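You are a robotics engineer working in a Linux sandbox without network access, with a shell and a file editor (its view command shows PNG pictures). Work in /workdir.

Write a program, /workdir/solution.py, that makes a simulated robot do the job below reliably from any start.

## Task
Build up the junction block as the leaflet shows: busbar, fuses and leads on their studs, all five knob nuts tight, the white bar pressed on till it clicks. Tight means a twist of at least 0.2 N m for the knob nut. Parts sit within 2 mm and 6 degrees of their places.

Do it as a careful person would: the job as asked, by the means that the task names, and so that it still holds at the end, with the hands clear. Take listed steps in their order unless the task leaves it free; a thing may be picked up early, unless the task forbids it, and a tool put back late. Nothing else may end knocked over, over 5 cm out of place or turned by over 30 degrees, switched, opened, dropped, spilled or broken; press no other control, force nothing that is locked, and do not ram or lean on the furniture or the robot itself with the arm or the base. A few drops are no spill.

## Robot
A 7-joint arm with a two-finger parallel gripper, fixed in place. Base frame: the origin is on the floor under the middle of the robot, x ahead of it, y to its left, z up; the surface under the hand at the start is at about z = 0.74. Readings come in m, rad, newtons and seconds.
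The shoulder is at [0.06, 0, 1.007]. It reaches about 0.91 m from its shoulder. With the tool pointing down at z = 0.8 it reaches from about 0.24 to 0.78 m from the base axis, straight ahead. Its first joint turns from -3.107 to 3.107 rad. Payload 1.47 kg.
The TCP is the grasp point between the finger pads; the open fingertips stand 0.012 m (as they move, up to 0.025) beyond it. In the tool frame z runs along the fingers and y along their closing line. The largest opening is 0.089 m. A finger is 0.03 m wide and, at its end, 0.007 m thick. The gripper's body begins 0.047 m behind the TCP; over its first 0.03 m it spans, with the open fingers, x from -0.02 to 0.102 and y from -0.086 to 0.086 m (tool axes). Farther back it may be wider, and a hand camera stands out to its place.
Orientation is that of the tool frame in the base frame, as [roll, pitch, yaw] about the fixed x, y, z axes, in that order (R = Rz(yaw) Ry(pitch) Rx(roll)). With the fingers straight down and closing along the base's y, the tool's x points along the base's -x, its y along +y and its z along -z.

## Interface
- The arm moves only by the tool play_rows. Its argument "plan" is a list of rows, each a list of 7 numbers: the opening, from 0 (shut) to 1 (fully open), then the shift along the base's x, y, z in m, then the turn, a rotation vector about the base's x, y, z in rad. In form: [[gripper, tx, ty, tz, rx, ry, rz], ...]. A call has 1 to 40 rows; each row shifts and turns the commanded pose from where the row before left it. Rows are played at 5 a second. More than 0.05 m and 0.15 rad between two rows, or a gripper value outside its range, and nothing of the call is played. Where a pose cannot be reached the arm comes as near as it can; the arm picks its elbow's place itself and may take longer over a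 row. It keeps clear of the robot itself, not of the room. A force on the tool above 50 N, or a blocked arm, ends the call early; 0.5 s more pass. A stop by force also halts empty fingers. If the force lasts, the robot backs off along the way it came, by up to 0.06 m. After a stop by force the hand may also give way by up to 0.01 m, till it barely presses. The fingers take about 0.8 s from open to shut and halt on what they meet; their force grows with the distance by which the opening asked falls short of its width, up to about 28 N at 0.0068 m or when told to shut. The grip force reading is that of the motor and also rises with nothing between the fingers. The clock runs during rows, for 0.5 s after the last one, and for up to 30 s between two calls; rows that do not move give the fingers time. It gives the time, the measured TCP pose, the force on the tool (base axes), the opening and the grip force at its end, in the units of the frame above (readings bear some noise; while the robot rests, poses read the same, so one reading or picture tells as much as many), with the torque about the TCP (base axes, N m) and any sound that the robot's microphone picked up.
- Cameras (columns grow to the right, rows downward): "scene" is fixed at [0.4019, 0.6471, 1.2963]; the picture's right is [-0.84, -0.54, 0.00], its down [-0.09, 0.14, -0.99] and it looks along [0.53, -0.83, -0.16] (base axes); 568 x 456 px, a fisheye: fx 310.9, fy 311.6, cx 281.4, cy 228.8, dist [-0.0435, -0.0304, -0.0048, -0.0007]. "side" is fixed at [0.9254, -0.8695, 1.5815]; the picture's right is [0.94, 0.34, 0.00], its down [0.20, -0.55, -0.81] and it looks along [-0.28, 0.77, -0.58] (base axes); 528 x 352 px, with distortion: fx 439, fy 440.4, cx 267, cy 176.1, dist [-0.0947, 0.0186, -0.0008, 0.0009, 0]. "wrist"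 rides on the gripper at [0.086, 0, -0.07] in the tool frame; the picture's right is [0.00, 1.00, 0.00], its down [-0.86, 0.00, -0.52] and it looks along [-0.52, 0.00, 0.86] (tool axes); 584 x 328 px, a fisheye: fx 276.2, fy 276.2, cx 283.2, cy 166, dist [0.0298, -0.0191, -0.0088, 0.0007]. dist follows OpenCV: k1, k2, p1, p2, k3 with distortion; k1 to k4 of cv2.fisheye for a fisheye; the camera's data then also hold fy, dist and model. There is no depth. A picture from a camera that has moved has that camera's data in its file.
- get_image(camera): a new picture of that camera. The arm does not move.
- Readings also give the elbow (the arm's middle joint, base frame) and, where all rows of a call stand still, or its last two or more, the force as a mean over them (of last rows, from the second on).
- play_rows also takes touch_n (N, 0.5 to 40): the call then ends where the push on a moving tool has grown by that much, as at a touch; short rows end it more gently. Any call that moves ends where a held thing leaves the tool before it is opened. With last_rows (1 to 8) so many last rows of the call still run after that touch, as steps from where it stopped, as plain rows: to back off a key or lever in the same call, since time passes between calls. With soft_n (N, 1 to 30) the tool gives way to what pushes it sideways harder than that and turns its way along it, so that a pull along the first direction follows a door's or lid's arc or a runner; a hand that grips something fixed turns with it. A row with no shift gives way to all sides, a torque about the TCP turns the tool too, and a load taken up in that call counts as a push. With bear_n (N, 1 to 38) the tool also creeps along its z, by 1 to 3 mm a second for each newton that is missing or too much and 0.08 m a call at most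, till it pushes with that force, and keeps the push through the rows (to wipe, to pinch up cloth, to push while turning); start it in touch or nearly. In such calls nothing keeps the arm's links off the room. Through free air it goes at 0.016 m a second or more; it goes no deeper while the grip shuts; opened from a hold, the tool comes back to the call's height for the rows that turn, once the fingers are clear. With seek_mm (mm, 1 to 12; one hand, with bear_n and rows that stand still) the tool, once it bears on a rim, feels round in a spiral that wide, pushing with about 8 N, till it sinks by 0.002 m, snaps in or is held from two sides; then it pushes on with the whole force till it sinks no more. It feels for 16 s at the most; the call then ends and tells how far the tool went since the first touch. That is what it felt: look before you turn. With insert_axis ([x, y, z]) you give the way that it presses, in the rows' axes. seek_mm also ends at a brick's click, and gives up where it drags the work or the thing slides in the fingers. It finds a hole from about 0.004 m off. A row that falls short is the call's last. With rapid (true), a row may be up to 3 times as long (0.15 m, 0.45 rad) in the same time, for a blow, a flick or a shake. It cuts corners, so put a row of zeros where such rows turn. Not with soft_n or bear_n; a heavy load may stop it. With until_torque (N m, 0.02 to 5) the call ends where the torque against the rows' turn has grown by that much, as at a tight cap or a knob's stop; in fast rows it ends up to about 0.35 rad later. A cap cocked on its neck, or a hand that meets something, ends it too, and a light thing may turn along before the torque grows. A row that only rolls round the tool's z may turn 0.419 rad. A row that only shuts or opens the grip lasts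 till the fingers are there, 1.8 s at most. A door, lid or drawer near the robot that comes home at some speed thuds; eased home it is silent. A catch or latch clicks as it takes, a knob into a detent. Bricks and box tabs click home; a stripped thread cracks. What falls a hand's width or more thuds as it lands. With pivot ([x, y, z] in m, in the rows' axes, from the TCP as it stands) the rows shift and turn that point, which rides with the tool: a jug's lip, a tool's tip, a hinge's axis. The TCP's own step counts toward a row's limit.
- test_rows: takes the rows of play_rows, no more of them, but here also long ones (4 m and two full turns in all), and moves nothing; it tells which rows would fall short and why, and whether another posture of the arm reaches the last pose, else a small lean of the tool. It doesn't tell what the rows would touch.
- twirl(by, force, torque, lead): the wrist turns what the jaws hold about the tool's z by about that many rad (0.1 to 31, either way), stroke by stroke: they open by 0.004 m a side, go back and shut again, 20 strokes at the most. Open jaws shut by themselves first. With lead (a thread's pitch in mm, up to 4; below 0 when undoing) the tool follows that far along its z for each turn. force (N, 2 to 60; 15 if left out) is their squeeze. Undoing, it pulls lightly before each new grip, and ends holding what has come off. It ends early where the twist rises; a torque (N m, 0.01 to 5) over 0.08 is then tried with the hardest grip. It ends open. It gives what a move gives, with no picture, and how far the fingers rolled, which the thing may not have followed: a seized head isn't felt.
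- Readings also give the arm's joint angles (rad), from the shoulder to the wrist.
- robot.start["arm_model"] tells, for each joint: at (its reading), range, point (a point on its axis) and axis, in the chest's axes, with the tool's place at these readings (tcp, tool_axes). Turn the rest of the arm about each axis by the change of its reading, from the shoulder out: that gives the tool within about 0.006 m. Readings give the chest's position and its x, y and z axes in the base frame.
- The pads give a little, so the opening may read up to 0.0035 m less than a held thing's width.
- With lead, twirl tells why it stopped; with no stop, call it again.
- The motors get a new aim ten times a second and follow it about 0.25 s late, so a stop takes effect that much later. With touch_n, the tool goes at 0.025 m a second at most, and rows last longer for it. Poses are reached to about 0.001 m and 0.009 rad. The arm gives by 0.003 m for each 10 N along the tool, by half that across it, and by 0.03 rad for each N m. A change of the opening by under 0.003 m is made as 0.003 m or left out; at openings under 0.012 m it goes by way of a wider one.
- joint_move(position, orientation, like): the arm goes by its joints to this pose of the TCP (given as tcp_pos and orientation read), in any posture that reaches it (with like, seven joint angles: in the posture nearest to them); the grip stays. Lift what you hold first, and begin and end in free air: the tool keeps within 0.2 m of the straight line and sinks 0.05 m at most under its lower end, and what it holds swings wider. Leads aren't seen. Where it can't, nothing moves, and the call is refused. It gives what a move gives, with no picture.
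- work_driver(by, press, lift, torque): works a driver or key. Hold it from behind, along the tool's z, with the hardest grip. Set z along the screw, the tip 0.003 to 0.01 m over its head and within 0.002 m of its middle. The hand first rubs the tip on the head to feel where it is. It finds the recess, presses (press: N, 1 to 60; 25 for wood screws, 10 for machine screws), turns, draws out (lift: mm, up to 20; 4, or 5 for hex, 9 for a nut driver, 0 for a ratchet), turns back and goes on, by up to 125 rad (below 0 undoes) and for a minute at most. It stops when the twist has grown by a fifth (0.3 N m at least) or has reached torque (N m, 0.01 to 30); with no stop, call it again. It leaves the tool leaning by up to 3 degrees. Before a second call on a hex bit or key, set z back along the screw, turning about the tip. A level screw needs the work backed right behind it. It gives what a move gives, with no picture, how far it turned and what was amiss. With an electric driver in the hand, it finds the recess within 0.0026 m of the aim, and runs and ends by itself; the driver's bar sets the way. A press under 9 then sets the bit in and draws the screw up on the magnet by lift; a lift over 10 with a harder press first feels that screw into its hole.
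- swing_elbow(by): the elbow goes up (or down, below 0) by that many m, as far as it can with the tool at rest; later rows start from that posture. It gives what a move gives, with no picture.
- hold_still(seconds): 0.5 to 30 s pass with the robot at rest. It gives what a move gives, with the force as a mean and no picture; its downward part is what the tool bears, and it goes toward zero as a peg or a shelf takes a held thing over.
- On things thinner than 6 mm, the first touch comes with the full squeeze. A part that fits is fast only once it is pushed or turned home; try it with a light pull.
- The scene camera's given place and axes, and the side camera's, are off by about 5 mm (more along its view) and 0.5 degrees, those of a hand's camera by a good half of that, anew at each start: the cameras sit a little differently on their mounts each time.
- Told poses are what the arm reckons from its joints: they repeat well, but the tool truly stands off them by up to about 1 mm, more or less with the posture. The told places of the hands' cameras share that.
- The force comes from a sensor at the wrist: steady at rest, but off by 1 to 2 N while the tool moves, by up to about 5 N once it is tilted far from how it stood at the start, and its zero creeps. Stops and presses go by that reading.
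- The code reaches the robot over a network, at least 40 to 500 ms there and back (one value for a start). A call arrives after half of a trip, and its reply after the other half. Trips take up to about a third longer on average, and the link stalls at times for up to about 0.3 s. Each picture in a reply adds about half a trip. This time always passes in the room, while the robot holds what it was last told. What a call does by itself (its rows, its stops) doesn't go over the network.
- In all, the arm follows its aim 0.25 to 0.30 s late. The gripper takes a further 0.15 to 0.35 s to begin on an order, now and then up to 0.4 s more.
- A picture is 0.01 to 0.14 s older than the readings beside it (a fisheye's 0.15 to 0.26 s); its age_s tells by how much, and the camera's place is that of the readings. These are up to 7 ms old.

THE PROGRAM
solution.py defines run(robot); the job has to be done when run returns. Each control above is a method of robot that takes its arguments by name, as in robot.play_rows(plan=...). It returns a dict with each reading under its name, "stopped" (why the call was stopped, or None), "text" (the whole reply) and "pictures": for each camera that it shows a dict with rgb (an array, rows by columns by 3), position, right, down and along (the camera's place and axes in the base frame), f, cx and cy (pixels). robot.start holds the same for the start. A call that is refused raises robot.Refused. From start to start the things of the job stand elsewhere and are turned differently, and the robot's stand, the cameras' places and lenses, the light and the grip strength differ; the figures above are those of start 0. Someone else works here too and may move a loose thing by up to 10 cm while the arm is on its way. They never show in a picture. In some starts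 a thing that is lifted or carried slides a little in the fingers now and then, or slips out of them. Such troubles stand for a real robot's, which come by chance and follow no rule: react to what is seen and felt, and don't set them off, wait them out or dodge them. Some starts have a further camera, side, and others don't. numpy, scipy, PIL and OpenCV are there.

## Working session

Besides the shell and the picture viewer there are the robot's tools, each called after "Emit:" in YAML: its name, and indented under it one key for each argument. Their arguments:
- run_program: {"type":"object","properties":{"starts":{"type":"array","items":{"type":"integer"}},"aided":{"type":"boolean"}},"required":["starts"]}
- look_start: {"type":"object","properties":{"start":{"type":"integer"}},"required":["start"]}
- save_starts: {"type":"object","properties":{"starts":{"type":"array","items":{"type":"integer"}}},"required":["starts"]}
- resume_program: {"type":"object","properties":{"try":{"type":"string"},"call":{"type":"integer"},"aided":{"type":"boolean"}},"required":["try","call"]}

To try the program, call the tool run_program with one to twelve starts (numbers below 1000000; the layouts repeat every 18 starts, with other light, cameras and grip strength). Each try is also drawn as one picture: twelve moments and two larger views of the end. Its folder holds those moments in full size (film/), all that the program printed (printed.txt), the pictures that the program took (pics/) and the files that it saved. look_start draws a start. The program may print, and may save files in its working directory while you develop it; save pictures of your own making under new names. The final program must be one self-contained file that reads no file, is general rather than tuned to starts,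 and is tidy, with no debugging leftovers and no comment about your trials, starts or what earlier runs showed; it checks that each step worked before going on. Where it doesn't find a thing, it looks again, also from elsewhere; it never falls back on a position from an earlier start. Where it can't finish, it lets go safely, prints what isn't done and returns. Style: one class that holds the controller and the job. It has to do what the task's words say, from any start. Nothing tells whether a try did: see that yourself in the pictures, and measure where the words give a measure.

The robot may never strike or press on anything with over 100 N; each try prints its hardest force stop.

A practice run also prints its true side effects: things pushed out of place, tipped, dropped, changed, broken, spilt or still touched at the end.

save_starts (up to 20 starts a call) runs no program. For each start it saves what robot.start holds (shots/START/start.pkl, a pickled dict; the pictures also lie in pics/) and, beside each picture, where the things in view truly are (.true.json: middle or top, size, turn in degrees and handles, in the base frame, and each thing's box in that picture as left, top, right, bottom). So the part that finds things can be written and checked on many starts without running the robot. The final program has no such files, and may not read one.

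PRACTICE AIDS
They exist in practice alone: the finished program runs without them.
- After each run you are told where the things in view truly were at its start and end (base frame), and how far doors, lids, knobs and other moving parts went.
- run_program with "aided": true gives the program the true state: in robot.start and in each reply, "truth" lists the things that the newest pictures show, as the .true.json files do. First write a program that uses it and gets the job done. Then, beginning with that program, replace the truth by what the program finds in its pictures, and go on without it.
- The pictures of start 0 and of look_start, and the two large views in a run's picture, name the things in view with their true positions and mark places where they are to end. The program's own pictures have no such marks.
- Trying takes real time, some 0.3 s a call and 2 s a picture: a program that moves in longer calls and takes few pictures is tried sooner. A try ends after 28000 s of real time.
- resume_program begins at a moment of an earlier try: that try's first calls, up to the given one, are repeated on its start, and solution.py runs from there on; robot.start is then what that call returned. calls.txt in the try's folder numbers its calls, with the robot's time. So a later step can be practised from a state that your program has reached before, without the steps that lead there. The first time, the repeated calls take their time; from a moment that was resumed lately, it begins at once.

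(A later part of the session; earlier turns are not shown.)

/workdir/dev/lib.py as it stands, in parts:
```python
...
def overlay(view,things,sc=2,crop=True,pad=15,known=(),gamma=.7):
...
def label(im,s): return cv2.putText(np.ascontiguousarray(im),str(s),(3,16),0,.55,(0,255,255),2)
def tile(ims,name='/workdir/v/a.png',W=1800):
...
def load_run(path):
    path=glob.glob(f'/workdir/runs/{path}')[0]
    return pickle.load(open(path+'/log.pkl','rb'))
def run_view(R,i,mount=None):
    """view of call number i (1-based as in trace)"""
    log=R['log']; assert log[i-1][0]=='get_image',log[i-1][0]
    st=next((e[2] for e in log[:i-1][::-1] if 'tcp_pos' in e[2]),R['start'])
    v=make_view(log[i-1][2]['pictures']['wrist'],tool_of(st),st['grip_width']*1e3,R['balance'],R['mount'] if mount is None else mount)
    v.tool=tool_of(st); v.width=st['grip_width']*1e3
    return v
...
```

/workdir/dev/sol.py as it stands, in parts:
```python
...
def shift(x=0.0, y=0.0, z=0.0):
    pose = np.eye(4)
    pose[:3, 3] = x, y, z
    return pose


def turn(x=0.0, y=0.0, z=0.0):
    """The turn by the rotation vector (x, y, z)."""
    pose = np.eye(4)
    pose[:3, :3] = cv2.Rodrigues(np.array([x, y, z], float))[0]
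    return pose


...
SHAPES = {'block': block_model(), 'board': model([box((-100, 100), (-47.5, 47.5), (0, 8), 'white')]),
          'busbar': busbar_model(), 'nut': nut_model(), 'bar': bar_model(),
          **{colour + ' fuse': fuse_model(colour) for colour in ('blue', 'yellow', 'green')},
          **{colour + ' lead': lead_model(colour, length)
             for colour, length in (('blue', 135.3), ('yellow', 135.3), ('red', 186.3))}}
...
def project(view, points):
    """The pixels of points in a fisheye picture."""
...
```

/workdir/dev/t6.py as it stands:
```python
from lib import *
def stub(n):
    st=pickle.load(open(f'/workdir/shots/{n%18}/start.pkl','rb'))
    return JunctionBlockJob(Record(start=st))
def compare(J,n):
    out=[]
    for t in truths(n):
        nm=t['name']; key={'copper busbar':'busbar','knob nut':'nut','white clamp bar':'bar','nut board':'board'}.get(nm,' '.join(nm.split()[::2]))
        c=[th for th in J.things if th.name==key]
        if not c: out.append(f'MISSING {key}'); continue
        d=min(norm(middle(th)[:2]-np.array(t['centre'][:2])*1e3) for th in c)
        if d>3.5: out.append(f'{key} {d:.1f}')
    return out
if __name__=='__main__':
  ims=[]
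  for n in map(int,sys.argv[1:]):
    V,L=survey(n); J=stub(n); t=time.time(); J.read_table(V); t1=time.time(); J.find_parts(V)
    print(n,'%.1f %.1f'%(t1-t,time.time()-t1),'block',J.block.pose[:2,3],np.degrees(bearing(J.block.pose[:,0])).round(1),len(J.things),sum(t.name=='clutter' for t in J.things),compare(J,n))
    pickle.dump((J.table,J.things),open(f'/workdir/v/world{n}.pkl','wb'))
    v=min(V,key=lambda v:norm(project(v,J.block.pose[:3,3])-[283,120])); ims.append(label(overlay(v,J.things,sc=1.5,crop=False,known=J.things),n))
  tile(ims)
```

```bash
cd /workdir/runs; grep -v -E "test_rows|hover|reference|stroke|inspect|seated|thread|start |twirl|gripped" 024_start40/trace.txt | cut -c1-230 | head -50; echo; grep -v -E "test_rows|hover|reference|stroke|inspect|seated|thread|start |twirl" 024_start44/trace.txt | cut -c1-230 | sed -n 12,80p
```

```text
#45 t=97 identify busbar at [ 366.3 -550.6  759.2] yaw 45 tilt 0.0 list -0 sup 0.72 right 0.86 news 0.76 [(0, 2.57)] TRUE [ 0.7 -0.4 -0.2] tilt 0
#67 t=129 identify blue fuse at [ 317.8 -280.4  746.5] yaw 143 tilt 0.0 list -0 sup 0.57 right 0.81 news 0.78 [(0, 2.4), (179, 1.84), (89, 1.82)] TRUE [1.2 0.4 0.5] tilt 0
#81 t=152 !! play_rows stopped in row 6: it sank and bears again, or is held from two sides; the commanded pose is now the measured one [] [0.5399, -0.4057, 0.8099] 0.0187
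#90 t=165 identify yellow fuse at [ 234.8 -354.7  746.5] yaw 21 tilt 0.0 list -0 sup 0.55 right 0.84 news 0.81 [(0, 2.38), (179, 1.94), (90, 1.82)] TRUE [ 1.2 -0.3  0.5] tilt 0
#104 t=188 !! play_rows stopped in row 6: it sank and bears again, or is held from two sides; the commanded pose is now the measured one [] [0.6179, -0.3276, 0.8092] 0.0187
#113 t=201 identify blue lead at [764.9  21.8 746.2] yaw -22 tilt 0.1 list 0 sup 0.62 right 0.89 news 0.81 [(0, 2.51), (119, 2.3), (119, 2.27)] TRUE [ 0.1  0.2 -0.2] tilt 0
#124 t=223 down short -0.0 F=[0.4 0.5 0.1] Tz=0.00 w=12.9 [ -0.   633.99 766.3    0.25   0.    -0.  ]
#132 t=234 identify blue lead at [699.9  -0.7 746.2] yaw 14 tilt 0.1 list -0 sup 0.64 right 0.89 news 0.82 [(0, 2.54), (119, 2.36), (119, 2.32)] TRUE [ 1.1 -0.3 -0.2] tilt 0
#154 t=270 identify yellow lead at [ 717.  -118.4  746.2] yaw 155 tilt 0.1 list -0 sup 0.67 right 0.84 news 0.80 [(0, 2.51), (119, 2.26), (119, 2.21)] TRUE [ 1.  -0.6 -0.2] tilt 0
#165 t=291 down short 0.0 F=[-0.1  0.7 -0.2] Tz=-0.01 w=12.9 [ -0.14 604.03 765.5   -0.52  -0.    -0.  ]
#173 t=302 identify yellow lead at [672.8 -99.9 746.2] yaw 142 tilt 0.1 list 0 sup 0.73 right 0.85 news 0.79 [(0, 2.58), (119, 2.34), (119, 2.33)] TRUE [ 1.2 -0.1 -0.2] tilt 0
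#193 t=354 !! play_rows stopped in row 6: it sank and bears again, or is held from two sides; the commanded pose is now the measured one [] [0.5693, -0.2808, 0.8198] 0.0129
#202 t=366 identify red lead at [ 607.6 -158.6  746.2] yaw -39 tilt 0.1 list 0 sup 0.67 right 0.86 news 0.80 [(0, 2.54), (119, 2.33), (119, 2.33)] TRUE [ 0.4  0.6 -0.2] tilt 0
#224 t=403 identify nut at [ 546.1 -502.1  753.5] yaw 0 tilt 0.0 list 0 sup 0.43 right 0.97 news 0.96 [(0, 2.37), (68, 1.84), (70, 1.82)] TRUE [ 0.9 -0.9  0.5] tilt 0
#277 t=515 !! play_rows stopped in row 11: the torque grew by the amount asked; the commanded pose is now the measured one [] [0.6367, -0.346, 0.8241] 0.0265
#286 t=541 identify nut at [ 479.8 -519.6  753.5] yaw 1 tilt 0.0 list 0 sup 0.36 right 0.95 news 0.91 [(0, 2.28), (66, 1.71), (70, 1.64)] TRUE [0.2 0.6 0.5] tilt 0
#337 t=679 identify nut at [ 318.3 -370.6  753.5] yaw -0 tilt 0.0 list -0 sup 0.41 right 0.93 news 0.88 [(0, 2.29), (68, 1.83), (93, 1.8)] TRUE [-0.3 -1.4  0.5] tilt 0
#347 t=694 !! play_rows stopped in row 5: the held thing left the tool; the commanded pose is now the measured one [] [0.3401, -0.381, 0.8453] 0.0
#347 PRINT nut: a move ended early (stopped in row 5: the held thing left the tool; the commanded pose is now the measured one)
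#355 t=705 identify nut at [ 327.8 -374.2  753.5] yaw 0 tilt 0.0 list -0 sup 0.40 right 0.92 news 0.87 [(0, 2.26), (71, 1.87), (89, 1.8)] TRUE [ 1.2 -0.8  0.5] tilt 0
#411 t=841 identify nut at [ 649.  -467.2  753.5] yaw 180 tilt 180.0 list 180 sup 0.59 right 0.84 news 0.81 [(179, 2.4), (0, 1.23), (70, 1.14)] TRUE [1.  0.2 0.5] tilt 180
#419 t=858 identify nut at [ 648.8 -467.3  753.5] yaw 180 tilt 180.0 list -180 sup 0.55 right 0.83 news 0.79 [(179, 2.37), (0, 1.25), (70, 1.11)] TRUE [1.2 0.3 0.5] tilt 180
#427 t=874 identify nut at [ 648.9 -467.1  753.5] yaw -180 tilt 180.0 list 180 sup 0.59 right 0.84 news 0.81 [(179, 2.41), (0, 1.2), (70, 1.12)] TRUE [1.1 0.1 0.5] tilt 180
#435 t=891 identify nut at [ 273.4 -670.   753.5] yaw 0 tilt 0.0 list -0 sup 0.42 right 0.93 news 0.87 [(0, 2.33), (70, 1.84), (89, 1.76)] TRUE [0.6 0.  0.5] tilt 0
#486 t=1030 identify nut at [ 648.8 -467.1  753.5] yaw 180 tilt 180.0 list -180 sup 0.51 right 0.82 news 0.78 [(179, 2.32), (0, 1.25), (70, 1.13)] TRUE [1.2 0.1 0.5] tilt 180
#494 t=1047 identify nut at [ 649.  -467.   753.5] yaw -180 tilt 180.0 list 180 sup 0.59 right 0.83 news 0.80 [(179, 2.41), (0, 1.22), (70, 1.11)] TRUE [ 1.  -0.   0.5] tilt 180
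#502 t=1064 identify nut at [ 649.  -467.2  753.5] yaw 180 tilt 180.0 list -180 sup 0.58 right 0.83 news 0.79 [(179, 2.41), (0, 1.23), (70, 1.13)] TRUE [1.  0.2 0.5] tilt 180
#510 t=1082 identify nut at [ 649.1 -467.2  753.5] yaw 180 tilt 180.0 list 180 sup 0.59 right 0.84 news 0.81 [(179, 2.41), (0, 1.25), (70, 1.14)] TRUE [0.9 0.2 0.5] tilt 180
#518 t=1099 identify nut at [ 648.8 -467.4  753.5] yaw 180 tilt 180.0 list -180 sup 0.55 right 0.83 news 0.80 [(179, 2.37), (0, 1.29), (67, 1.1)] TRUE [1.2 0.4 0.5] tilt 180
#526 t=1116 identify nut at [ 649.3 -466.9  753.5] yaw 180 tilt 180.0 list -180 sup 0.50 right 0.83 news 0.80 [(179, 2.31), (0, 1.23), (70, 1.11)] TRUE [ 0.7 -0.1  0.5] tilt 180
#534 t=1133 identify nut at [ 648.9 -467.4  753.5] yaw 180 tilt 180.0 list -180 sup 0.59 right 0.83 news 0.80 [(179, 2.41), (0, 1.3), (70, 1.15)] TRUE [1.1 0.4 0.5] tilt 180
#542 t=1150 identify nut at [ 649.1 -467.2  753.5] yaw 180 tilt 180.0 list 180 sup 0.59 right 0.84 news 0.81 [(179, 2.43), (0, 1.19), (70, 1.13)] TRUE [0.9 0.2 0.5] tilt 180
#550 t=1167 identify nut at [ 649.  -467.4  753.5] yaw 180 tilt 180.0 list -180 sup 0.57 right 0.83 news 0.80 [(179, 2.39), (0, 1.25), (70, 1.16)] TRUE [1.  0.4 0.5] tilt 180
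#558 t=1184 identify nut at [ 649.1 -467.2  753.5] yaw -180 tilt 180.0 list 180 sup 0.56 right 0.84 news 0.81 [(179, 2.38), (0, 1.22), (70, 1.13)] TRUE [0.9 0.2 0.5] tilt 180
#566 t=1201 identify nut at [ 649.  -467.2  753.5] yaw 180 tilt 180.0 list -180 sup 0.54 right 0.84 news 0.82 [(179, 2.38), (0, 1.28), (70, 1.11)] TRUE [1.  0.2 0.5] tilt 180
#574 t=1218 identify nut at [ 649.1 -467.2  753.5] yaw -180 tilt 180.0 list 180 sup 0.59 right 0.85 news 0.83 [(179, 2.42), (0, 1.24), (70, 1.15)] TRUE [0.9 0.2 0.5] tilt 180
#582 t=1234 identify nut at [ 649.  -467.4  753.5] yaw -180 tilt 180.0 list -180 sup 0.55 right 0.83 news 0.80 [(179, 2.37), (0, 1.28), (70, 1.11)] TRUE [1.  0.4 0.5] tilt 180
#590 t=1251 identify nut at [ 649.1 -467.2  753.5] yaw 180 tilt 180.0 list 180 sup 0.58 right 0.83 news 0.80 [(179, 2.39), (0, 1.18), (67, 1.11)] TRUE [0.9 0.2 0.5] tilt 180
#598 t=1268 identify nut at [ 649.  -467.4  753.5] yaw 180 tilt 180.0 list -180 sup 0.56 right 0.83 news 0.81 [(179, 2.38), (0, 1.26), (70, 1.15)] TRUE [1.  0.4 0.5] tilt 180
#606 t=1284 identify nut at [ 649.1 -467.1  753.5] yaw -180 tilt 180.0 list 180 sup 0.58 right 0.83 news 0.80 [(179, 2.4), (0, 1.21), (70, 1.11)] TRUE [0.9 0.1 0.5] tilt 180
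cpu 153.276393985 table 739.7 mount [1.5 0.1 3.2 | [-0.2 -0.  -0.4]] block [597.2 -385.6 739.7 | [ -0.   0. -45.]]

#132 t=217 identify blue lead at [726.1 -82.6 747.2] yaw 154 tilt 0.1 list 0 sup 0.46 right 0.80 news 0.67 [(0, 2.24), (60, 2.18), (60, 2.1)] TRUE [ 0.9 -0.4 -1.2] tilt 0
#138 t=228 gripped short 0.0 F=[-0.2 -1.   0.4] Tz=0.02 w=13.0 
#143 t=237 down short -0.1 F=[ 0.4 -0.4  0.6] Tz=0.02 w=13.0 [ -0.05 653.29 767.3   -1.28   0.     0.  ]
#151 t=246 identify blue lead at [717.6 -52.3 747.2] yaw 103 tilt 0.1 list 0 sup 0.41 right 0.81 news 0.70 [(0, 2.18), (60, 2.14), (60, 2.06)] TRUE [-0.6 -0.7 -1.2] tilt 0
#157 t=258 gripped short 0.0 F=[-0.1 -0.6  0.6] Tz=0.01 w=13.0 
#173 t=280 identify yellow lead at [616.2  26.7 747.2] yaw -85 tilt 0.1 list -0 sup 0.45 right 0.80 news 0.70 [(0, 2.25), (119, 2.14), (119, 2.1)] TRUE [-0.2  0.3 -1.2] tilt 0
#179 t=293 gripped short 0.0 F=[-0.  -0.7  0.5] Tz=0.02 w=13.0 
#195 t=314 identify red lead at [779.3 140.5 747.2] yaw 164 tilt 0.1 list 0 sup 0.44 right 0.78 news 0.68 [(0, 2.22), (60, 2.13), (60, 2.11)] TRUE [ 0.7 -1.5 -1.2] tilt 0
#201 t=323 gripped short 0.0 F=[ 0.1 -0.4  0.8] Tz=0.01 w=13.0 
#218 t=366 identify nut at [ 694.6 -342.4  756.4] yaw -3 tilt 5.7 list -1 sup 0.42 right 0.91 news 0.83 [(5, 2.21), (0, 2.19), (91, 1.74)] TRUE [ 0.4 -0.6 -2.4] tilt 0
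#224 t=375 gripped short 0.0 F=[-0.  -0.6  0.5] Tz=0.02 w=27.4 
#229 t=384 down short 1.5 F=[-0.3 -0.1  0.7] Tz=0.02 w=27.4 [ -0.07 623.86 783.7    0.99   0.02  -0.01]
#237 t=396 identify nut at [ 684.1 -184.1  762.5] yaw -0 tilt 0.0 list 0 sup 0.24 right 0.96 news 0.63 [(0, 2.21), (3, 2.15), (70, 1.84)] TRUE [-2.1 -0.9 -0.5] tilt 0
#243 t=406 identify nut at [ 684.8 -185.2  762.5] yaw -0 tilt 0.0 list -0 sup 0.25 right 0.96 news 0.60 [(0, 2.19), (3, 2.14), (70, 1.83)] TRUE [-2.8  0.2 -0.5] tilt 0
#258 t=430 identify nut at [ 684.7 -184.7  762.5] yaw 0 tilt 0.0 list 0 sup 0.26 right 0.97 news 0.60 [(0, 2.21), (70, 1.83), (67, 1.8)] TRUE [-2.7 -0.3 -0.5] tilt 0
#264 t=442 gripped short 0.0 F=[-0.2 -0.8  0.4] Tz=0.03 w=27.4 
#269 t=451 down short -0.1 F=[-0.3 -0.4  0.5] Tz=0.02 w=27.4 [  0.09 615.66 781.    -1.01  -0.    -0.  ]
#277 t=462 identify nut at [ 490.5 -105.5  754.5] yaw 0 tilt 0.0 list -0 sup 0.40 right 0.90 news 0.82 [(0, 2.25), (93, 1.82), (89, 1.71)] TRUE [-1.5  0.5 -0.5] tilt 0
#283 t=471 gripped short 0.0 F=[-0.  -0.9  0.4] Tz=0.02 w=26.6 
#348 t=589 !! play_rows stopped in row 6: the torque grew by the amount asked; the commanded pose is now the measured one [] [0.6734, -0.2408, 0.8268] 0.0263
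#357 t=610 identify nut at [676.8 -50.5 754.5] yaw 0 tilt 0.0 list -0 sup 0.33 right 0.90 news 0.80 [(0, 2.16), (89, 1.68), (93, 1.65)] TRUE [ 0.2 -0.5 -0.5] tilt 0
#363 t=618 gripped short 0.0 F=[-0.  -1.  -0.2] Tz=0.03 w=26.6 
#425 t=730 !! play_rows stopped in row 11: the torque grew by the amount asked; the commanded pose is now the measured one [] [0.6329, -0.28, 0.8304] 0.0263
#434 t=750 identify nut at [681.4  49.7 754.5] yaw -0 tilt 0.0 list -0 sup 0.32 right 0.90 news 0.81 [(0, 2.17), (69, 1.65), (89, 1.65)] TRUE [-2.4 -0.7 -0.5] tilt 0
#440 t=758 gripped short 0.0 F=[ 0.1 -1.4  0.5] Tz=0.03 w=26.6 
#486 t=844 !! play_rows stopped in row 11: the torque grew by the amount asked; the commanded pose is now the measured one [] [0.5944, -0.319, 0.8271] 0.0263
#495 t=865 identify nut at [ 231.2 -422.1  754.5] yaw 0 tilt 0.0 list -0 sup 0.31 right 0.91 news 0.83 [(0, 2.2), (90, 1.73), (68, 1.72)] TRUE [-2.2  0.1 -0.5] tilt 0
#501 t=872 gripped short 0.0 F=[ 0.  -1.6  0.1] Tz=0.02 w=27.4 
#559 t=978 !! play_rows stopped in row 12: the torque grew by the amount asked; the commanded pose is now the measured one [] [0.6355, -0.2059, 0.8299] 0.0263
#568 t=999 identify nut at [ 472.8 -349.   762.4] yaw -180 tilt 180.0 list -180 sup 0.22 right 0.73 news 0.62 [(179, 1.88), (90, 1.76), (70, 1.73)] TRUE [ 0.2  3.  -5.4] tilt 158
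#574 t=1007 identify nut at [ 472.9 -347.5  761.3] yaw 179 tilt 172.1 list -173 sup 0.24 right 0.79 news 0.70 [(172, 2.02), (179, 1.85), (89, 1.75)] TRUE [ 0.1  1.5 -4.3] tilt 158
#589 t=1026 identify nut at [ 471.3 -345.   754.5] yaw 180 tilt 180.0 list -180 sup 0.22 right 0.68 news 0.56 [(179, 1.84), (70, 1.72), (90, 1.68)] TRUE [ 1.7 -1.   2.5] tilt 158
#616 t=1063 identify nut at [ 472.5 -348.6  762.4] yaw 180 tilt 180.0 list 180 sup 0.25 right 0.67 news 0.57 [(179, 1.88), (70, 1.86), (90, 1.84)] TRUE [ 0.5  2.6 -5.4] tilt 158
#616 PRINT nut: it was not found
#645 t=1092 identify nut at [ 472.6 -345.3  756.9] yaw 178 tilt 175.1 list 179 sup 0.23 right 0.64 news 0.54 [(175, 1.82), (179, 1.74), (70, 1.73)] TRUE [ 0.4 -0.7  0.1] tilt 158
#651 t=1100 identify nut at [ 471.6 -347.   754.4] yaw 180 tilt 180.0 list 180 sup 0.19 right 0.61 news 0.48 [(179, 1.78), (70, 1.72), (90, 1.63)] TRUE [1.4 1.  2.6] tilt 158
#666 t=1121 identify nut at [ 472.8 -345.4  758. ] yaw 180 tilt 173.5 list -179 sup 0.26 right 0.64 news 0.54 [(173, 1.91), (70, 1.74), (179, 1.72)] TRUE [ 0.2 -0.6 -1. ] tilt 158
#693 t=1153 identify nut at [ 473.3 -348.2  762.5] yaw 180 tilt 180.0 list 180 sup 0.18 right 0.72 news 0.62 [(179, 1.89), (90, 1.83), (70, 1.8)] TRUE [-0.3  2.2 -5.5] tilt 158
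#693 PRINT nut: it was not found
#698 t=1164 unwind [0.354, 1.545, -1.81, 1.798, 1.492, 1.798, 0.845] [-0.651, -0.134, -0.037, 1.892, -0.003, 1.382, 0.005] F=[ 0.1 -1.9  0.2] Tz=0.01 w=88.9
#725 t=1201 identify nut at [ 474.7 -344.7  752.7] yaw -131 tilt 70.5 list -0 sup 0.24 right 0.73 news 0.61 [(70, 1.91), (89, 1.87), (179, 1.87)] TRUE [-1.7 -1.3  4.3] tilt 158
#731 t=1212 identify nut none [] 
#746 t=1234 identify nut none [] 
#774 t=1276 identify nut at [ 475.8 -346.2  754.2] yaw 48 tilt 90.0 list -177 sup 0.19 right 0.72 news 0.64 [(90, 1.89), (70, 1.88), (179, 1.83)] TRUE [-2.8  0.2  2.8] tilt 158
#774 PRINT nut: it was not found
#803 t=1317 identify nut at [ 472.6 -345.5  756.3] yaw 178 tilt 175.5 list 178 sup 0.24 right 0.62 news 0.51 [(175, 1.82), (70, 1.75), (179, 1.74)] TRUE [ 0.4 -0.5  0.7] tilt 158
#809 t=1324 identify nut at [ 471.  -346.7  754.5] yaw 179 tilt 180.0 list 180 sup 0.20 right 0.61 news 0.49 [(179, 1.78), (70, 1.71), (69, 1.61)] TRUE [2.  0.7 2.5] tilt 158
#824 t=1345 identify nut at [ 473.5 -348.7  763.5] yaw 178 tilt 175.4 list -176 sup 0.28 right 0.68 news 0.56 [(175, 1.87), (89, 1.86), (179, 1.85)] TRUE [-0.5  2.7 -6.5] tilt 158
#851 t=1382 identify nut at [ 467.8 -345.8  752.7] yaw -23 tilt 70.5 list 0 sup 0.27 right 0.56 news 0.43 [(70, 1.75), (174, 1.73), (179, 1.72)] TRUE [ 5.2 -0.2  4.3] tilt 158
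#851 PRINT nut: it was not found
#881 t=1427 identify nut at [ 467.5 -346.1  752.7] yaw -23 tilt 70.5 list 0 sup 0.25 right 0.58 news 0.46 [(70, 1.79), (179, 1.78), (69, 1.69)] TRUE [5.5 0.1 4.3] tilt 158
#887 t=1434 identify nut at [ 471.3 -347.2  754.4] yaw 180 tilt 180.0 list -180 sup 0.21 right 0.61 news 0.48 [(179, 1.8), (70, 1.71), (69, 1.62)] TRUE [1.7 1.2 2.6] tilt 158
#902 t=1454 identify nut at [ 472.3 -346.   757. ] yaw 180 tilt 175.4 list 179 sup 0.23 right 0.63 news 0.53 [(175, 1.8), (70, 1.78), (179, 1.72)] TRUE [ 0.7 -0.   0. ] tilt 158
#929 t=1492 identify nut at [ 472.2 -345.7  757.1] yaw -179 tilt 174.5 list -180 sup 0.23 right 0.65 news 0.55 [(174, 1.88), (179, 1.78), (70, 1.73)] TRUE [ 0.8 -0.3 -0.1] tilt 158
#929 PRINT nut: it was not found
#959 t=1536 identify nut at [ 475.3 -345.6  752.7] yaw -132 tilt 70.5 list -0 sup 0.22 right 0.72 news 0.61 [(70, 1.88), (179, 1.87), (89, 1.85)] TRUE [-2.3 -0.4  4.3] tilt 158
#965 t=1543 identify nut at [ 473.5 -348.5  763.2] yaw 178 tilt 174.4 list -176 sup 0.30 right 0.70 news 0.59 [(174, 1.94), (89, 1.87), (70, 1.87)] TRUE [-0.5  2.5 -6.2] tilt 158
#980 t=1564 identify nut at [ 471.5 -345.9  756.3] yaw -179 tilt 174.0 list -180 sup 0.24 right 0.65 news 0.55 [(173, 1.89), (70, 1.74), (179, 1.73)] TRUE [ 1.5 -0.1  0.7] tilt 158
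#1008 t=1602 identify nut at [ 473.1 -347.6  761.8] yaw 179 tilt 174.3 list -176 sup 0.27 right 0.70 news 0.61 [(174, 1.95), (70, 1.87), (179, 1.86)] TRUE [-0.1  1.6 -4.8] tilt 158
#1014 t=1612 gripped short 0.0 F=[ 0.4 -2.8  1.9] Tz=0.09 w=0.0 
#1014 PRINT nut: the jaws did not close on it
#1022 t=1622 identify nut none [] 
#1028 t=1630 identify nut at [ 474.4 -309.9  754.5] yaw 180 tilt 180.0 list -180 sup 0.29 right 0.85 news 0.79 [(179, 2.1), (67, 1.49), (70, 1.46)] TRUE [-0.4 -1.1 -0.5] tilt 180
#1034 t=1640 gripped short 0.0 F=[-0.  -2.7  1.6] Tz=-0.12 w=17.3 
#1039 t=1650 down short -1.0 F=[-0.2 -3.2 -0.3] Tz=0.04 w=17.3 [ -0.67 387.95 770.7   -1.05  -0.91  -0.52]
#1047 t=1662 identify nut at [ 359.6 -263.2  754.7] yaw 143 tilt 91.2 list -118 sup 0.35 right 0.91 news 0.84 [(91, 2.18), (89, 2.13), (70, 1.98)] TRUE [-1.6 -0.8 -1.7] tilt 90
#1053 t=1671 gripped short 0.0 F=[-0.1 -2.9  1.7] Tz=0.03 w=26.3 
#1058 t=1684 down short -0.0 F=[-0.8 -3.7  1.9] Tz=0.25 w=26.3 [ -0.76 399.19 771.     1.54   1.07  -0.03]
#1066 t=1695 identify nut at [ 362.2 -261.   754.5] yaw -1 tilt 0.0 list 0 sup 0.33 right 0.91 news 0.83 [(0, 2.23), (73, 1.7), (89, 1.67)] TRUE [-0.2 -2.  -0.5] tilt 0
```

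View /workdir/runs/024_start40/film.png

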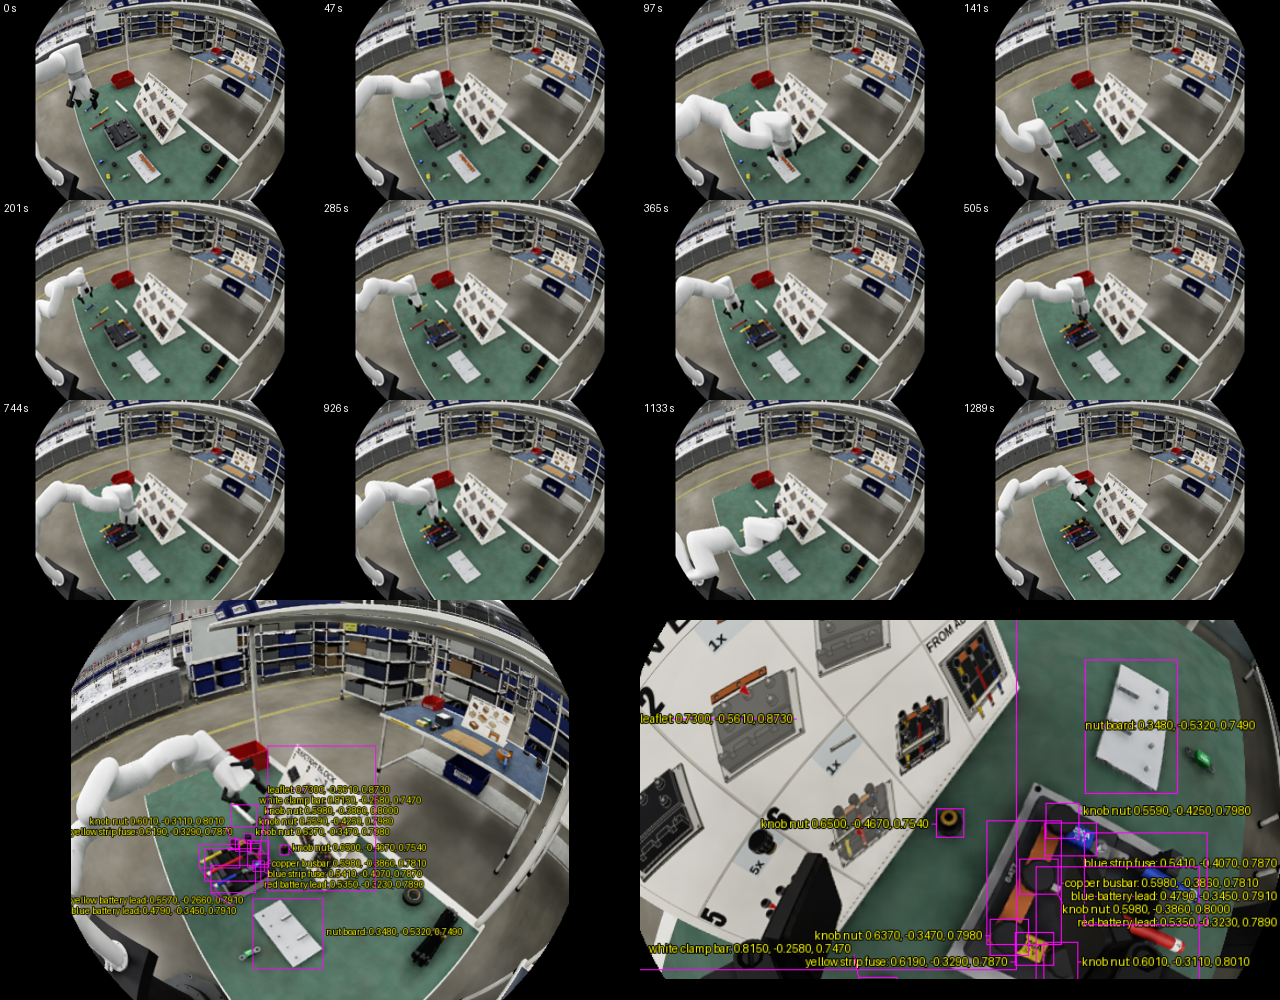

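```bash
cd /workdir; cat dev/mock.py; cat dev/lib.py; grep -v -E "test_rows|hover|reference|stroke|inspect|seated|start |twirl" runs/024_start44/trace.txt | cut -c1-200 | head -8; tail -1 runs/024_start44/trace.txt; for s in 36 39 41 42 45 48; do tail -1 runs/024_start$s/trace.txt; done; grep -B4 -A3 PRINT runs/024_start48/trace.txt | cut -c1-220 | head -12
```

```text
"""Kinematic stand-in: perfect sight, no physics. Finds planning dead ends."""
import sys; sys.path.insert(0,'/workdir/dev')
from lib import *
import copy
sol.trace=lambda *a:None
sol.fit_edges=lambda shape,pose,*a,**k: Record(pose=pose,mount=np.eye(4),support=1.)
sol.match=lambda shape,poses,*a,**k:[Record(pose=poses[0],right=1,news=1,score=1)]
class Rob:
    Refused=type('Refused',(Exception,),{})
    def test_rows(s,plan): 
        assert len(plan)<=40,len(plan)
        return {}
class Mock(JunctionBlockJob):
    def __init__(s,table,things,rng,drop=0.):
        s.robot=Rob(); s.tool=s.aim=arm_pose(0,440,1070,0,0,0); s.width=s.opening=FULL_OPENING
        s.reply={'joint angles':[0]*7,'stopped':None,'text':''}; s.mount=np.eye(4)
        st=pickle.load(open('/workdir/shots/0/start.pkl','rb')); s.camera_on_tool=JunctionBlockJob(Record(start=st)).camera_on_tool
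        s.table_z=740.; s.table=table; s.things=[]; s.held=None; s.to_do=list(STEPS); s.rng=rng; s.events=[]; s.drop=drop; s.target=None; s.near={}; s.rows_n=0; s.picks=0
        for t in things:
            a=s.add(t.name,leaflet_model('any') if t.name=='leaflet' else SHAPES.get(t.name,t.shape),t.pose.copy())
            if t.name=='block': s.block=a
    def look(s): return None
    def check_grip(s,v): pass
    def fit_grip(s,view,fr,move=None): return Record(pose=s.tool@s.held.grip,support=1)
    def identify(s,part,views):
        s.target=part
        if len(views)<2: s.events.append(f'{part.name}: {len(views)} views')
        return True
    def play(s,poses,still=0,**o):
        cloud={n:np.vstack([carried(t.pose,t.shape.skin) for t in s.known(s.held,s.target) if (t.name=='leaflet')==(n=='leaflet') and t.name!='board']) for n in ('leaflet','rest')}
        for p in poses:
            s.rows_n+=1
            r=s.rows([s.aim,p])[0]; assert norm(r[1:4])<=0.05 and (norm(r[4:])<=0.15 or (norm(r[4:])<=0.419 and abs(np.dot(r[4:],p[:3,2]))/norm(r[4:])>.999)),r
            if norm(wrist(p)-SHOULDER)>647.3: s.reply['text']='out of reach'; s.tool=s.aim; s.events.append('out of reach'); return False
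            s.aim=s.tool=p
            for n,c in cloud.items():
                if n=='leaflet' or s.rows_n%3==0:
                    g=s.clearance(p,max(s.opening,s.width),c)
                    if g<s.near.get(n,(99,))[0]: s.near[n]=(round(float(g),1),s.to_do[0][0] if s.to_do else '',sys._getframe(1).f_code.co_name,sys._getframe(2).f_code.co_name)
        s.reply['text']=''
        if s.opening>0: s.width=s.opening
        return True
    def lower(s,goal,beyond,touch): return JunctionBlockJob.lower(s,goal,0,touch)
    def grasps(s,part,lists=None):
        for g in JunctionBlockJob.grasps(s,part,lists):
            if lists is None: s.last=g
            yield g
    def set_opening(s,o):
        s.opening=min(o,FULL_OPENING); s.width=s.opening or s.last.width
    def bear(s,f,r): return 'snap'
    def start_thread(s):
        a=s.aim; assert s.play(s.stroke(a,STROKE)); return True
    def screw_down(s,place):
        nut=s.held; s.held=None; s.set_opening(40); a=shift(z=place[2,3]-(s.aim@nut.grip)[2,3])@s.aim
        s.play([a]+[a@turn(z=-k*STROKE/12) for k in range(1,13)]); nut.pose=place; s.rise(40)
    def press_home(s,place):
        JunctionBlockJob.press_home(s,place)
    def is_seated(s,part,place): return True
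    def pick(s,part):
        s.picks+=1; JunctionBlockJob.pick(s,part)
        if s.rng.random()<s.drop:
            s.held=None; s.width=0; s.scatter(part,True); raise RuntimeError('dropped')
    def scatter(s,part,tumble):
        cloud=s.cloud(part)
        for k in range(200):
            c=middle(part)[:2]+s.rng.uniform(-70,70,2)
            if part.name=='nut': att=turn(y=s.rng.choice([0,pi,1.23]))
            else: att=turn(x=s.rng.choice(part.kind.lists) if tumble else 0)
            pose=resting(part.shape,turn(z=s.rng.uniform(0,2*pi))@att,*c,740)
            sk=carried(pose,part.shape.skin)[::5]
            from scipy.spatial import cKDTree
            if cKDTree(cloud[:,:2]).query(sk[:,:2])[0].min()>2 and norm(c-SHOULDER[:2])<840 and (abs(carried(inv(s.table.pose),sk))[:,:2]<s.table.shape.high[:2]).all(): part.pose=pose; return
    def release(s):
        part=s.held; JunctionBlockJob.release(s)
        if part and lowest(part)<745:
            p=part.pose; c=middle(part)
            if part.name=='nut':
                t=tilt(p); t=0 if t<.55 else pi if t>2.4 else 1.23; att=turn(z=bearing(p[:,2]))@turn(y=t)
            else:
                l=list_angle(p); L=np.array(part.kind.lists+((-pi/2,pi) if part.name=='bar' else ())); l=L[abs(wrapped(L-l)).argmin()]
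                att=turn(z=bearing(p[:,0]))@turn(x=l if part.name!='bar' else l%pi)
            part.pose=resting(part.shape,att,*c[:2],740)
def world(n):
    table,things=pickle.load(open(f'/workdir/v/world{n+18}.pkl','rb'))
    if n==16: things.append(Record(name='nut',shape=SHAPES['nut'],pose=shift(578,361,748)))
    for t in truths(n+18):
        if t['name']=='knob nut':
            c=np.array(t['centre'])*1e3; th=min((x for x in things if x.name=='nut'),key=lambda x:norm(middle(x)-c))
            th.pose=resting(SHAPES['nut'],turn(z=1.+n)@turn(y=np.radians(t['tilt'])),*c[:2],740+(8 if c[2]>759 else 0))
    b=[t for t in things if t.name=='block'][0]
    if n==5: b.pose=shift(745.3,149.7,740)
    if n==3: b.pose=shift(598,-456,740)@turn(z=-pi/4)
    return table,things
if __name__=='__main__':
    drop=float(sys.argv[1])
    for n in map(int,sys.argv[2:]):
        J=Mock(*world(n%18),np.random.default_rng(n),drop); out=[]; sol.print=lambda *a:out.append(' '.join(a)); t=time.time()
        J.take_stock=lambda:None
        J.run()
        import collections
        print(n,'OK' if not J.to_do else 'FAIL','picks',J.picks,J.near,dict(collections.Counter([o for o in out if 'built' not in o and 'dropped' not in o]+J.events)),'%.0fs'%(time.time()-t),flush=True)
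        if J.to_do: pickle.dump((J.table,J.things),open(f'/workdir/v/fail{n}.pkl','wb'))
import sys,glob,json,pickle,time,os
import numpy as np, cv2
np.set_printoptions(precision=2,suppress=True,linewidth=160)
src=''.join(open(f).read() for f in sorted(glob.glob('/workdir/src/[a-y]_*.py')))
open('/workdir/dev/sol.py','w').write(src)
sys.path.insert(0,'/workdir/dev')
from sol import *
import sol
def tool_of(r):
    o=r['orientation']; return shift(*1000*np.array(r['tcp_pos']))@turn(z=o[2])@turn(y=o[1])@turn(x=o[0])
def log_views(path,idx=None,mount=np.eye(4),bal=None):
    L=pickle.load(open(path,'rb')); L=L if idx is None else [L[i] for i in idx]
    V=[make_view(e['pic'],tool_of(e['state']),e['state']['grip_width']*1e3,np.ones(3,np.float32),mount) for e in L]
    b=colour_balance(V) if bal is None else bal
    for v in V: v.image*=b
    return V,L
def survey(n): return log_views(glob.glob(f'/workdir/runs/00[678]_start{n}/log.pkl')[0])
def truths(n):
    out=[]
    lists=[e['truth'] or [] for e in pickle.load(open(glob.glob(f'/workdir/runs/00[678]_start{n}/log.pkl')[0],'rb'))]
    for l in lists:
        for t in l:
            if not any(o['name']==t['name'] and norm(np.subtract(o['centre'],t['centre']))<.01 for o in out): out.append(t)
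    return out
def overlay(view,things,sc=2,crop=True,pad=15,known=(),gamma=.7):
    im=cv2.resize((255*(view.image[:,:,::-1].clip(0,255)/255.)**gamma).astype(np.uint8),None,fx=sc,fy=sc,interpolation=cv2.INTER_CUBIC); al=[]
    for t in things:
        m=visible_marks(view,t,[k for k in known if k is not t])
        if len(m):
            uv=project(view,carried(t.pose,m[:,:3])); al.append(uv)
            for u,v in (uv+.5)*sc-.5: cv2.circle(im,(int(round(u)),int(round(v))),0,(255,0,255),-1)
    if crop and al:
        uv=np.vstack(al); lo=np.maximum((uv.min(0)-pad)*sc,0).astype(int);hi=((uv.max(0)+pad)*sc).astype(int); im=im[lo[1]:hi[1],lo[0]:hi[0]]
    return np.ascontiguousarray(im[::-1,::-1])
def label(im,s): return cv2.putText(np.ascontiguousarray(im),str(s),(3,16),0,.55,(0,255,255),2)
def tile(ims,name='/workdir/v/a.png',W=1800):
    rows=[[]];w=0
    for im in ims:
        if w+im.shape[1]>W and rows[-1]: rows.append([]);w=0
        rows[-1].append(im[:,:W]);w+=im.shape[1]
    out=[]
    for r in rows:
        h=max(i.shape[0] for i in r);out.append(np.hstack([np.pad(i,((0,h-i.shape[0]),(0,0),(0,0))) for i in r]))
    w=max(r.shape[1] for r in out)
    cv2.imwrite(name,np.vstack([np.pad(r,((0,0),(0,w-r.shape[1]),(0,0))) for r in out]))
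PAL=np.array([(60,110,60),(0,0,0),(60,60,60),(255,255,255),(150,150,150),(0,255,255),(255,0,0),(0,0,255),(0,255,0),(0,110,220),(255,0,255)],np.uint8)
def classes(im):
    o=material_odds(im)[...,:-1].copy(); o[...,4]*=0; return PAL[o.argmax(2)]
def load_run(path):
    path=glob.glob(f'/workdir/runs/{path}')[0]
    return pickle.load(open(path+'/log.pkl','rb'))
def run_view(R,i,mount=None):
    """view of call number i (1-based as in trace)"""
    log=R['log']; assert log[i-1][0]=='get_image',log[i-1][0]
    st=next((e[2] for e in log[:i-1][::-1] if 'tcp_pos' in e[2]),R['start'])
    v=make_view(log[i-1][2]['pictures']['wrist'],tool_of(st),st['grip_width']*1e3,R['balance'],R['mount'] if mount is None else mount)
    v.tool=tool_of(st); v.width=st['grip_width']*1e3
    return v
def p6(T): return f'[{T[0,3]:.2f} {T[1,3]:.2f} {T[2,3]:.2f} | {np.degrees(rotation_vector(T)).round(2)}]'
#45 t=90 identify busbar at [ 406.1 -442.5  760.2] yaw 39 tilt 0.0 list -0 sup 0.50 right 0.84 news 0.72 [(0, 2.35), (3, 2.16)] TRUE [-1.1 -1.5 -1.2] tilt 0
#51 t=98 gripped short 0.0 F=[-0.  -0.7  0.3] Tz=0.00 w=20.2 
#58 t=107 thread short -2.0 block [-0.27 -0.36] sup 0.28 off [-0.32 -0.07 -1.68] F=[-0.4 -0.4  1. ] Tz=0.01 w=20.2
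#67 t=122 identify blue fuse at [ 496.7 -523.4  747.5] yaw 56 tilt 0.0 list 0 sup 0.39 right 0.74 news 0.64 [(0, 2.09), (179, 1.99), (89, 1.79)] TRUE [ 0.3  1.4 -0.5] tilt 0
#73 t=131 gripped short 0.0 F=[ 0.  -0.7  0.3] Tz=0.01 w=18.7 
#80 t=139 thread short 14.0 block [ 0.21 -0.24] sup 0.54 off [ 0.67 -0.41 14.  ] F=[ 0.4 -0.5  0.9] Tz=0.01 w=18.7
#81 t=145 !! play_rows stopped in row 6: it sank and bears again, or is held from two sides; the commanded pose is now the measured one [] [0.5777, -0.3033, 0.8098] 0.0187
#81 t=145 thread short 0.1 block [ 0.21 -0.24] sup 0.54 off [ 0.03 -3.15  0.1 ] F=[ 0.4 -0.3  2.1] Tz=0.01 w=18.7
cpu 226.89804956900002 table 740.7 mount [4.5 0.2 -4.2 | [-0.5  0.  -0. ]] block [633.7 -278.0 740.7 | [  0.   -0.  -44.9]]
cpu 97.2054401 table 739.9 mount [-3.0 -1.6 -0.0 | [ 0.1  0.  -0.1]] block [632.8 280.0 739.9 | [-0. -0. 45.]]
cpu 85.28521634100001 table 739.9 mount [-0.6 3.6 -2.8 | [0.1 0.2 0. ]] block [597.6 -455.5 739.9 | [  0.   0. -45.]]
cpu 98.498626908 table 739.9 mount [-0.1 0.0 -5.0 | [-0.3  0.1 -0.1]] block [746.2 150.6 739.9 | [-0.  -0.   0.1]]
cpu 73.724487849 table 739.4000000000001 mount [0.4 -1.6 -4.2 | [-0.1 -0.2 -0.5]] block [594.9 -0.7 739.4 | [0. 0. 0.]]
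cpu 79.059304252 table 740.1 mount [2.2 -0.2 2.0 | [-0.1  0.2 -0.1]] block [597.6 -315.3 740.1 | [ -0.  -0. -45.]]
cpu 76.743153557 table 739.7 mount [-0.6 0.4 -3.1 | [ 0.   0.4 -0.3]] block [527.6 -386.4 739.7 | [ -0.    0.  -45.1]]
#197 t=419 seated red lead [-1.0 -0.2 -0.0 | [ 0.   0.  -0.2]] sup 0.69 right 0.80
#203 t=429 identify nut at [ 428.7 -508.8  753.5] yaw -0 tilt 0.0 list 0 sup 0.46 right 0.92 news 0.87 [(0, 2.35), (70, 1.87), (70, 1.86)] TRUE [0.3 0.8 0.5] tilt 0
#206 t=433 hover [ 0.09 -0.42  0.  ] sup 0.52 right 0.93 cost 0.0 state [ -0.94 628.35 780.2    1.21   0.     0.  ] q7 -1.222
#209 t=439 gripped short 0.0 F=[-0.1  0.2  0. ] Tz=-0.01 w=0.0 
#209 PRINT nut: the jaws did not close on it
#217 t=452 identify nut none [] 
#223 t=461 identify nut at [ 341.6 -542.7  753.4] yaw 0 tilt 0.0 list -0 sup 0.37 right 0.93 news 0.88 [(0, 2.23), (71, 1.83), (88, 1.77)] TRUE [-0.6  0.7  0.6] tilt 0
#226 t=465 hover [-0.33  0.3   0.  ] sup 0.41 right 0.91 cost 0.0 state [ -1.09 611.42 780.2   -1.53   0.     0.  ] q7 1.251
--
#534 t=1213 thread short 1.6 block [0.61 0.23] sup 0.51 off [-0.45  0.03  1.6 ] F=[0.  0.5 0.7] Tz=0.00 w=16.0
#540 t=1226 !! play_rows  ['heard: snap'] [0.4318, -0.2907, 0.8376] 0.0
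#541 t=1228 press 24  snap [ 0.14 -0.57  0.5 ] F=[-1.3  1.5  3.1] Tz=-0.01 w=0.0  []
```

```bash
cd /workdir/dev; cat v1.py; cat bench.py; cat > t7.py <<'E'
from lib import *
R=load_run('024_start44'); S=R['state']
idx=[i+1 for i,e in enumerate(R['log']) if e[0]=='get_image']
print(idx[:16])
ims=[]
blk=Record(shape=SHAPES['block'],pose=S['block'].pose)
for i in idx[7:11]:
    v=run_view(R,i); ims.append(label(overlay(v,[blk],sc=2),i))
for i in (565,568,571,574):
    v=run_view(R,i); nut=Record(shape=SHAPES['nut'],pose=shift(473,-346,771)@turn(x=pi))
    uv=project(v,np.array([[473,-346,757.]]))[0].astype(int)
    im=cv2.resize((255*(v.image[max(uv[1]-45,0):uv[1]+45,max(uv[0]-55,0):uv[0]+55,::-1].clip(0,255)/255.)**.6).astype(np.uint8),None,fx=4,fy=4,interpolation=cv2.INTER_CUBIC)
    ims.append(label(im[::-1,::-1],i))
tile(ims)
E
python t7.py
```

```text
import sys; sys.path.insert(0,'/workdir/dev')
from lib import *
R=load_run(sys.argv[1]); S=R['state']; ims=[]
for a in sys.argv[2:]:
    i=int(a)
    while R['log'][i-1][0]!='get_image': i-=1
    v=run_view(R,i)
    th=[Record(shape=SHAPES[t[2]],pose=t[3]) for t in R['trace'] if i<=t[0]<=i+3][:1]
    ims.append(label(overlay(v,th,sc=1.5,crop=False),i))
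tile(ims)
"""identify() on recorded views, against the truth."""
from lib import *
from t6 import stub
def cases(runs,want):
    for p in runs:
        R=pickle.load(open(p+'/log.pkl','rb')); L=R['log']; S=R['state']
        for t in R['trace']:
            if t[1]!='identify' or want not in t[2]: continue
            idx=[i for i in range(t[0],max(t[0]-9,0),-1) if L[i-1][0]=='get_image'][:2]
            truth=L[idx[0]-1][2].get('truth') or []
            words=t[2].replace('bar','clamp').replace('busclamp','busbar').split()
            c=carried(t[3],SHAPES[t[2]].middle)
            cand=[x for x in truth if all(w in x['name'] for w in words) and 'board' not in x['name']]
            if not cand: continue
            J=stub(0); J.table=S['table']; J.table_z=S['table_z']; J.things=[x for x in S['things'] if x.name in('block','leaflet','board','clutter')]; J.block=S['block']
            part=J.add(t[2],SHAPES[t[2]],shift(2,-2)@t[3])
            yield p[-7:]+f' #{t[0]}',J,part,[run_view(R,i) for i in idx],min(cand,key=lambda x:norm(1e3*np.array(x['centre'])-c))
if __name__=='__main__':
    got={}
    sol.trace=lambda tag,name,best,fits,J: got.update(best=best,fits=fits)
    E=[]
    for name,J,part,views,tr in cases(sorted(sum([glob.glob('/workdir/runs/'+a) for a in sys.argv[2:]],[])),sys.argv[1]):
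        ok=J.identify(part,views); b=got['best']
        if b is None: print(name,'none'); continue
        e=(1e3*np.array(tr['centre'])-carried(b.pose,part.shape.middle))@turn(z=bearing(b.pose[:,0]))[:3,:3]
        other=[f.merit for f in got['fits'] if norm((f.pose-b.pose)[2,:3])>.6]
        E.append([*e,b.merit-max(other,default=0),b.support])
        if abs(e).max()>1.6 or E[-1][3]<.12 or not ok or abs(np.degrees(tilt(b.pose))-tr['tilt'])>10 or tr['tilt']>10 and 'lead' in part.name: print(name,part.name,ok,'err',e.round(1),'tilt %.0f/%d margin %.2f sup %.2f'%(np.degrees(tilt(b.pose)),tr['tilt'],E[-1][3],b.support))
    E=np.array(E); print(len(E),'mean',E.mean(0),'sd',E.std(0),'min margin',E[:,3].min().round(2))
[3, 6, 9, 12, 15, 18, 21, 24, 27, 30, 33, 42, 45, 48, 52, 56]
```

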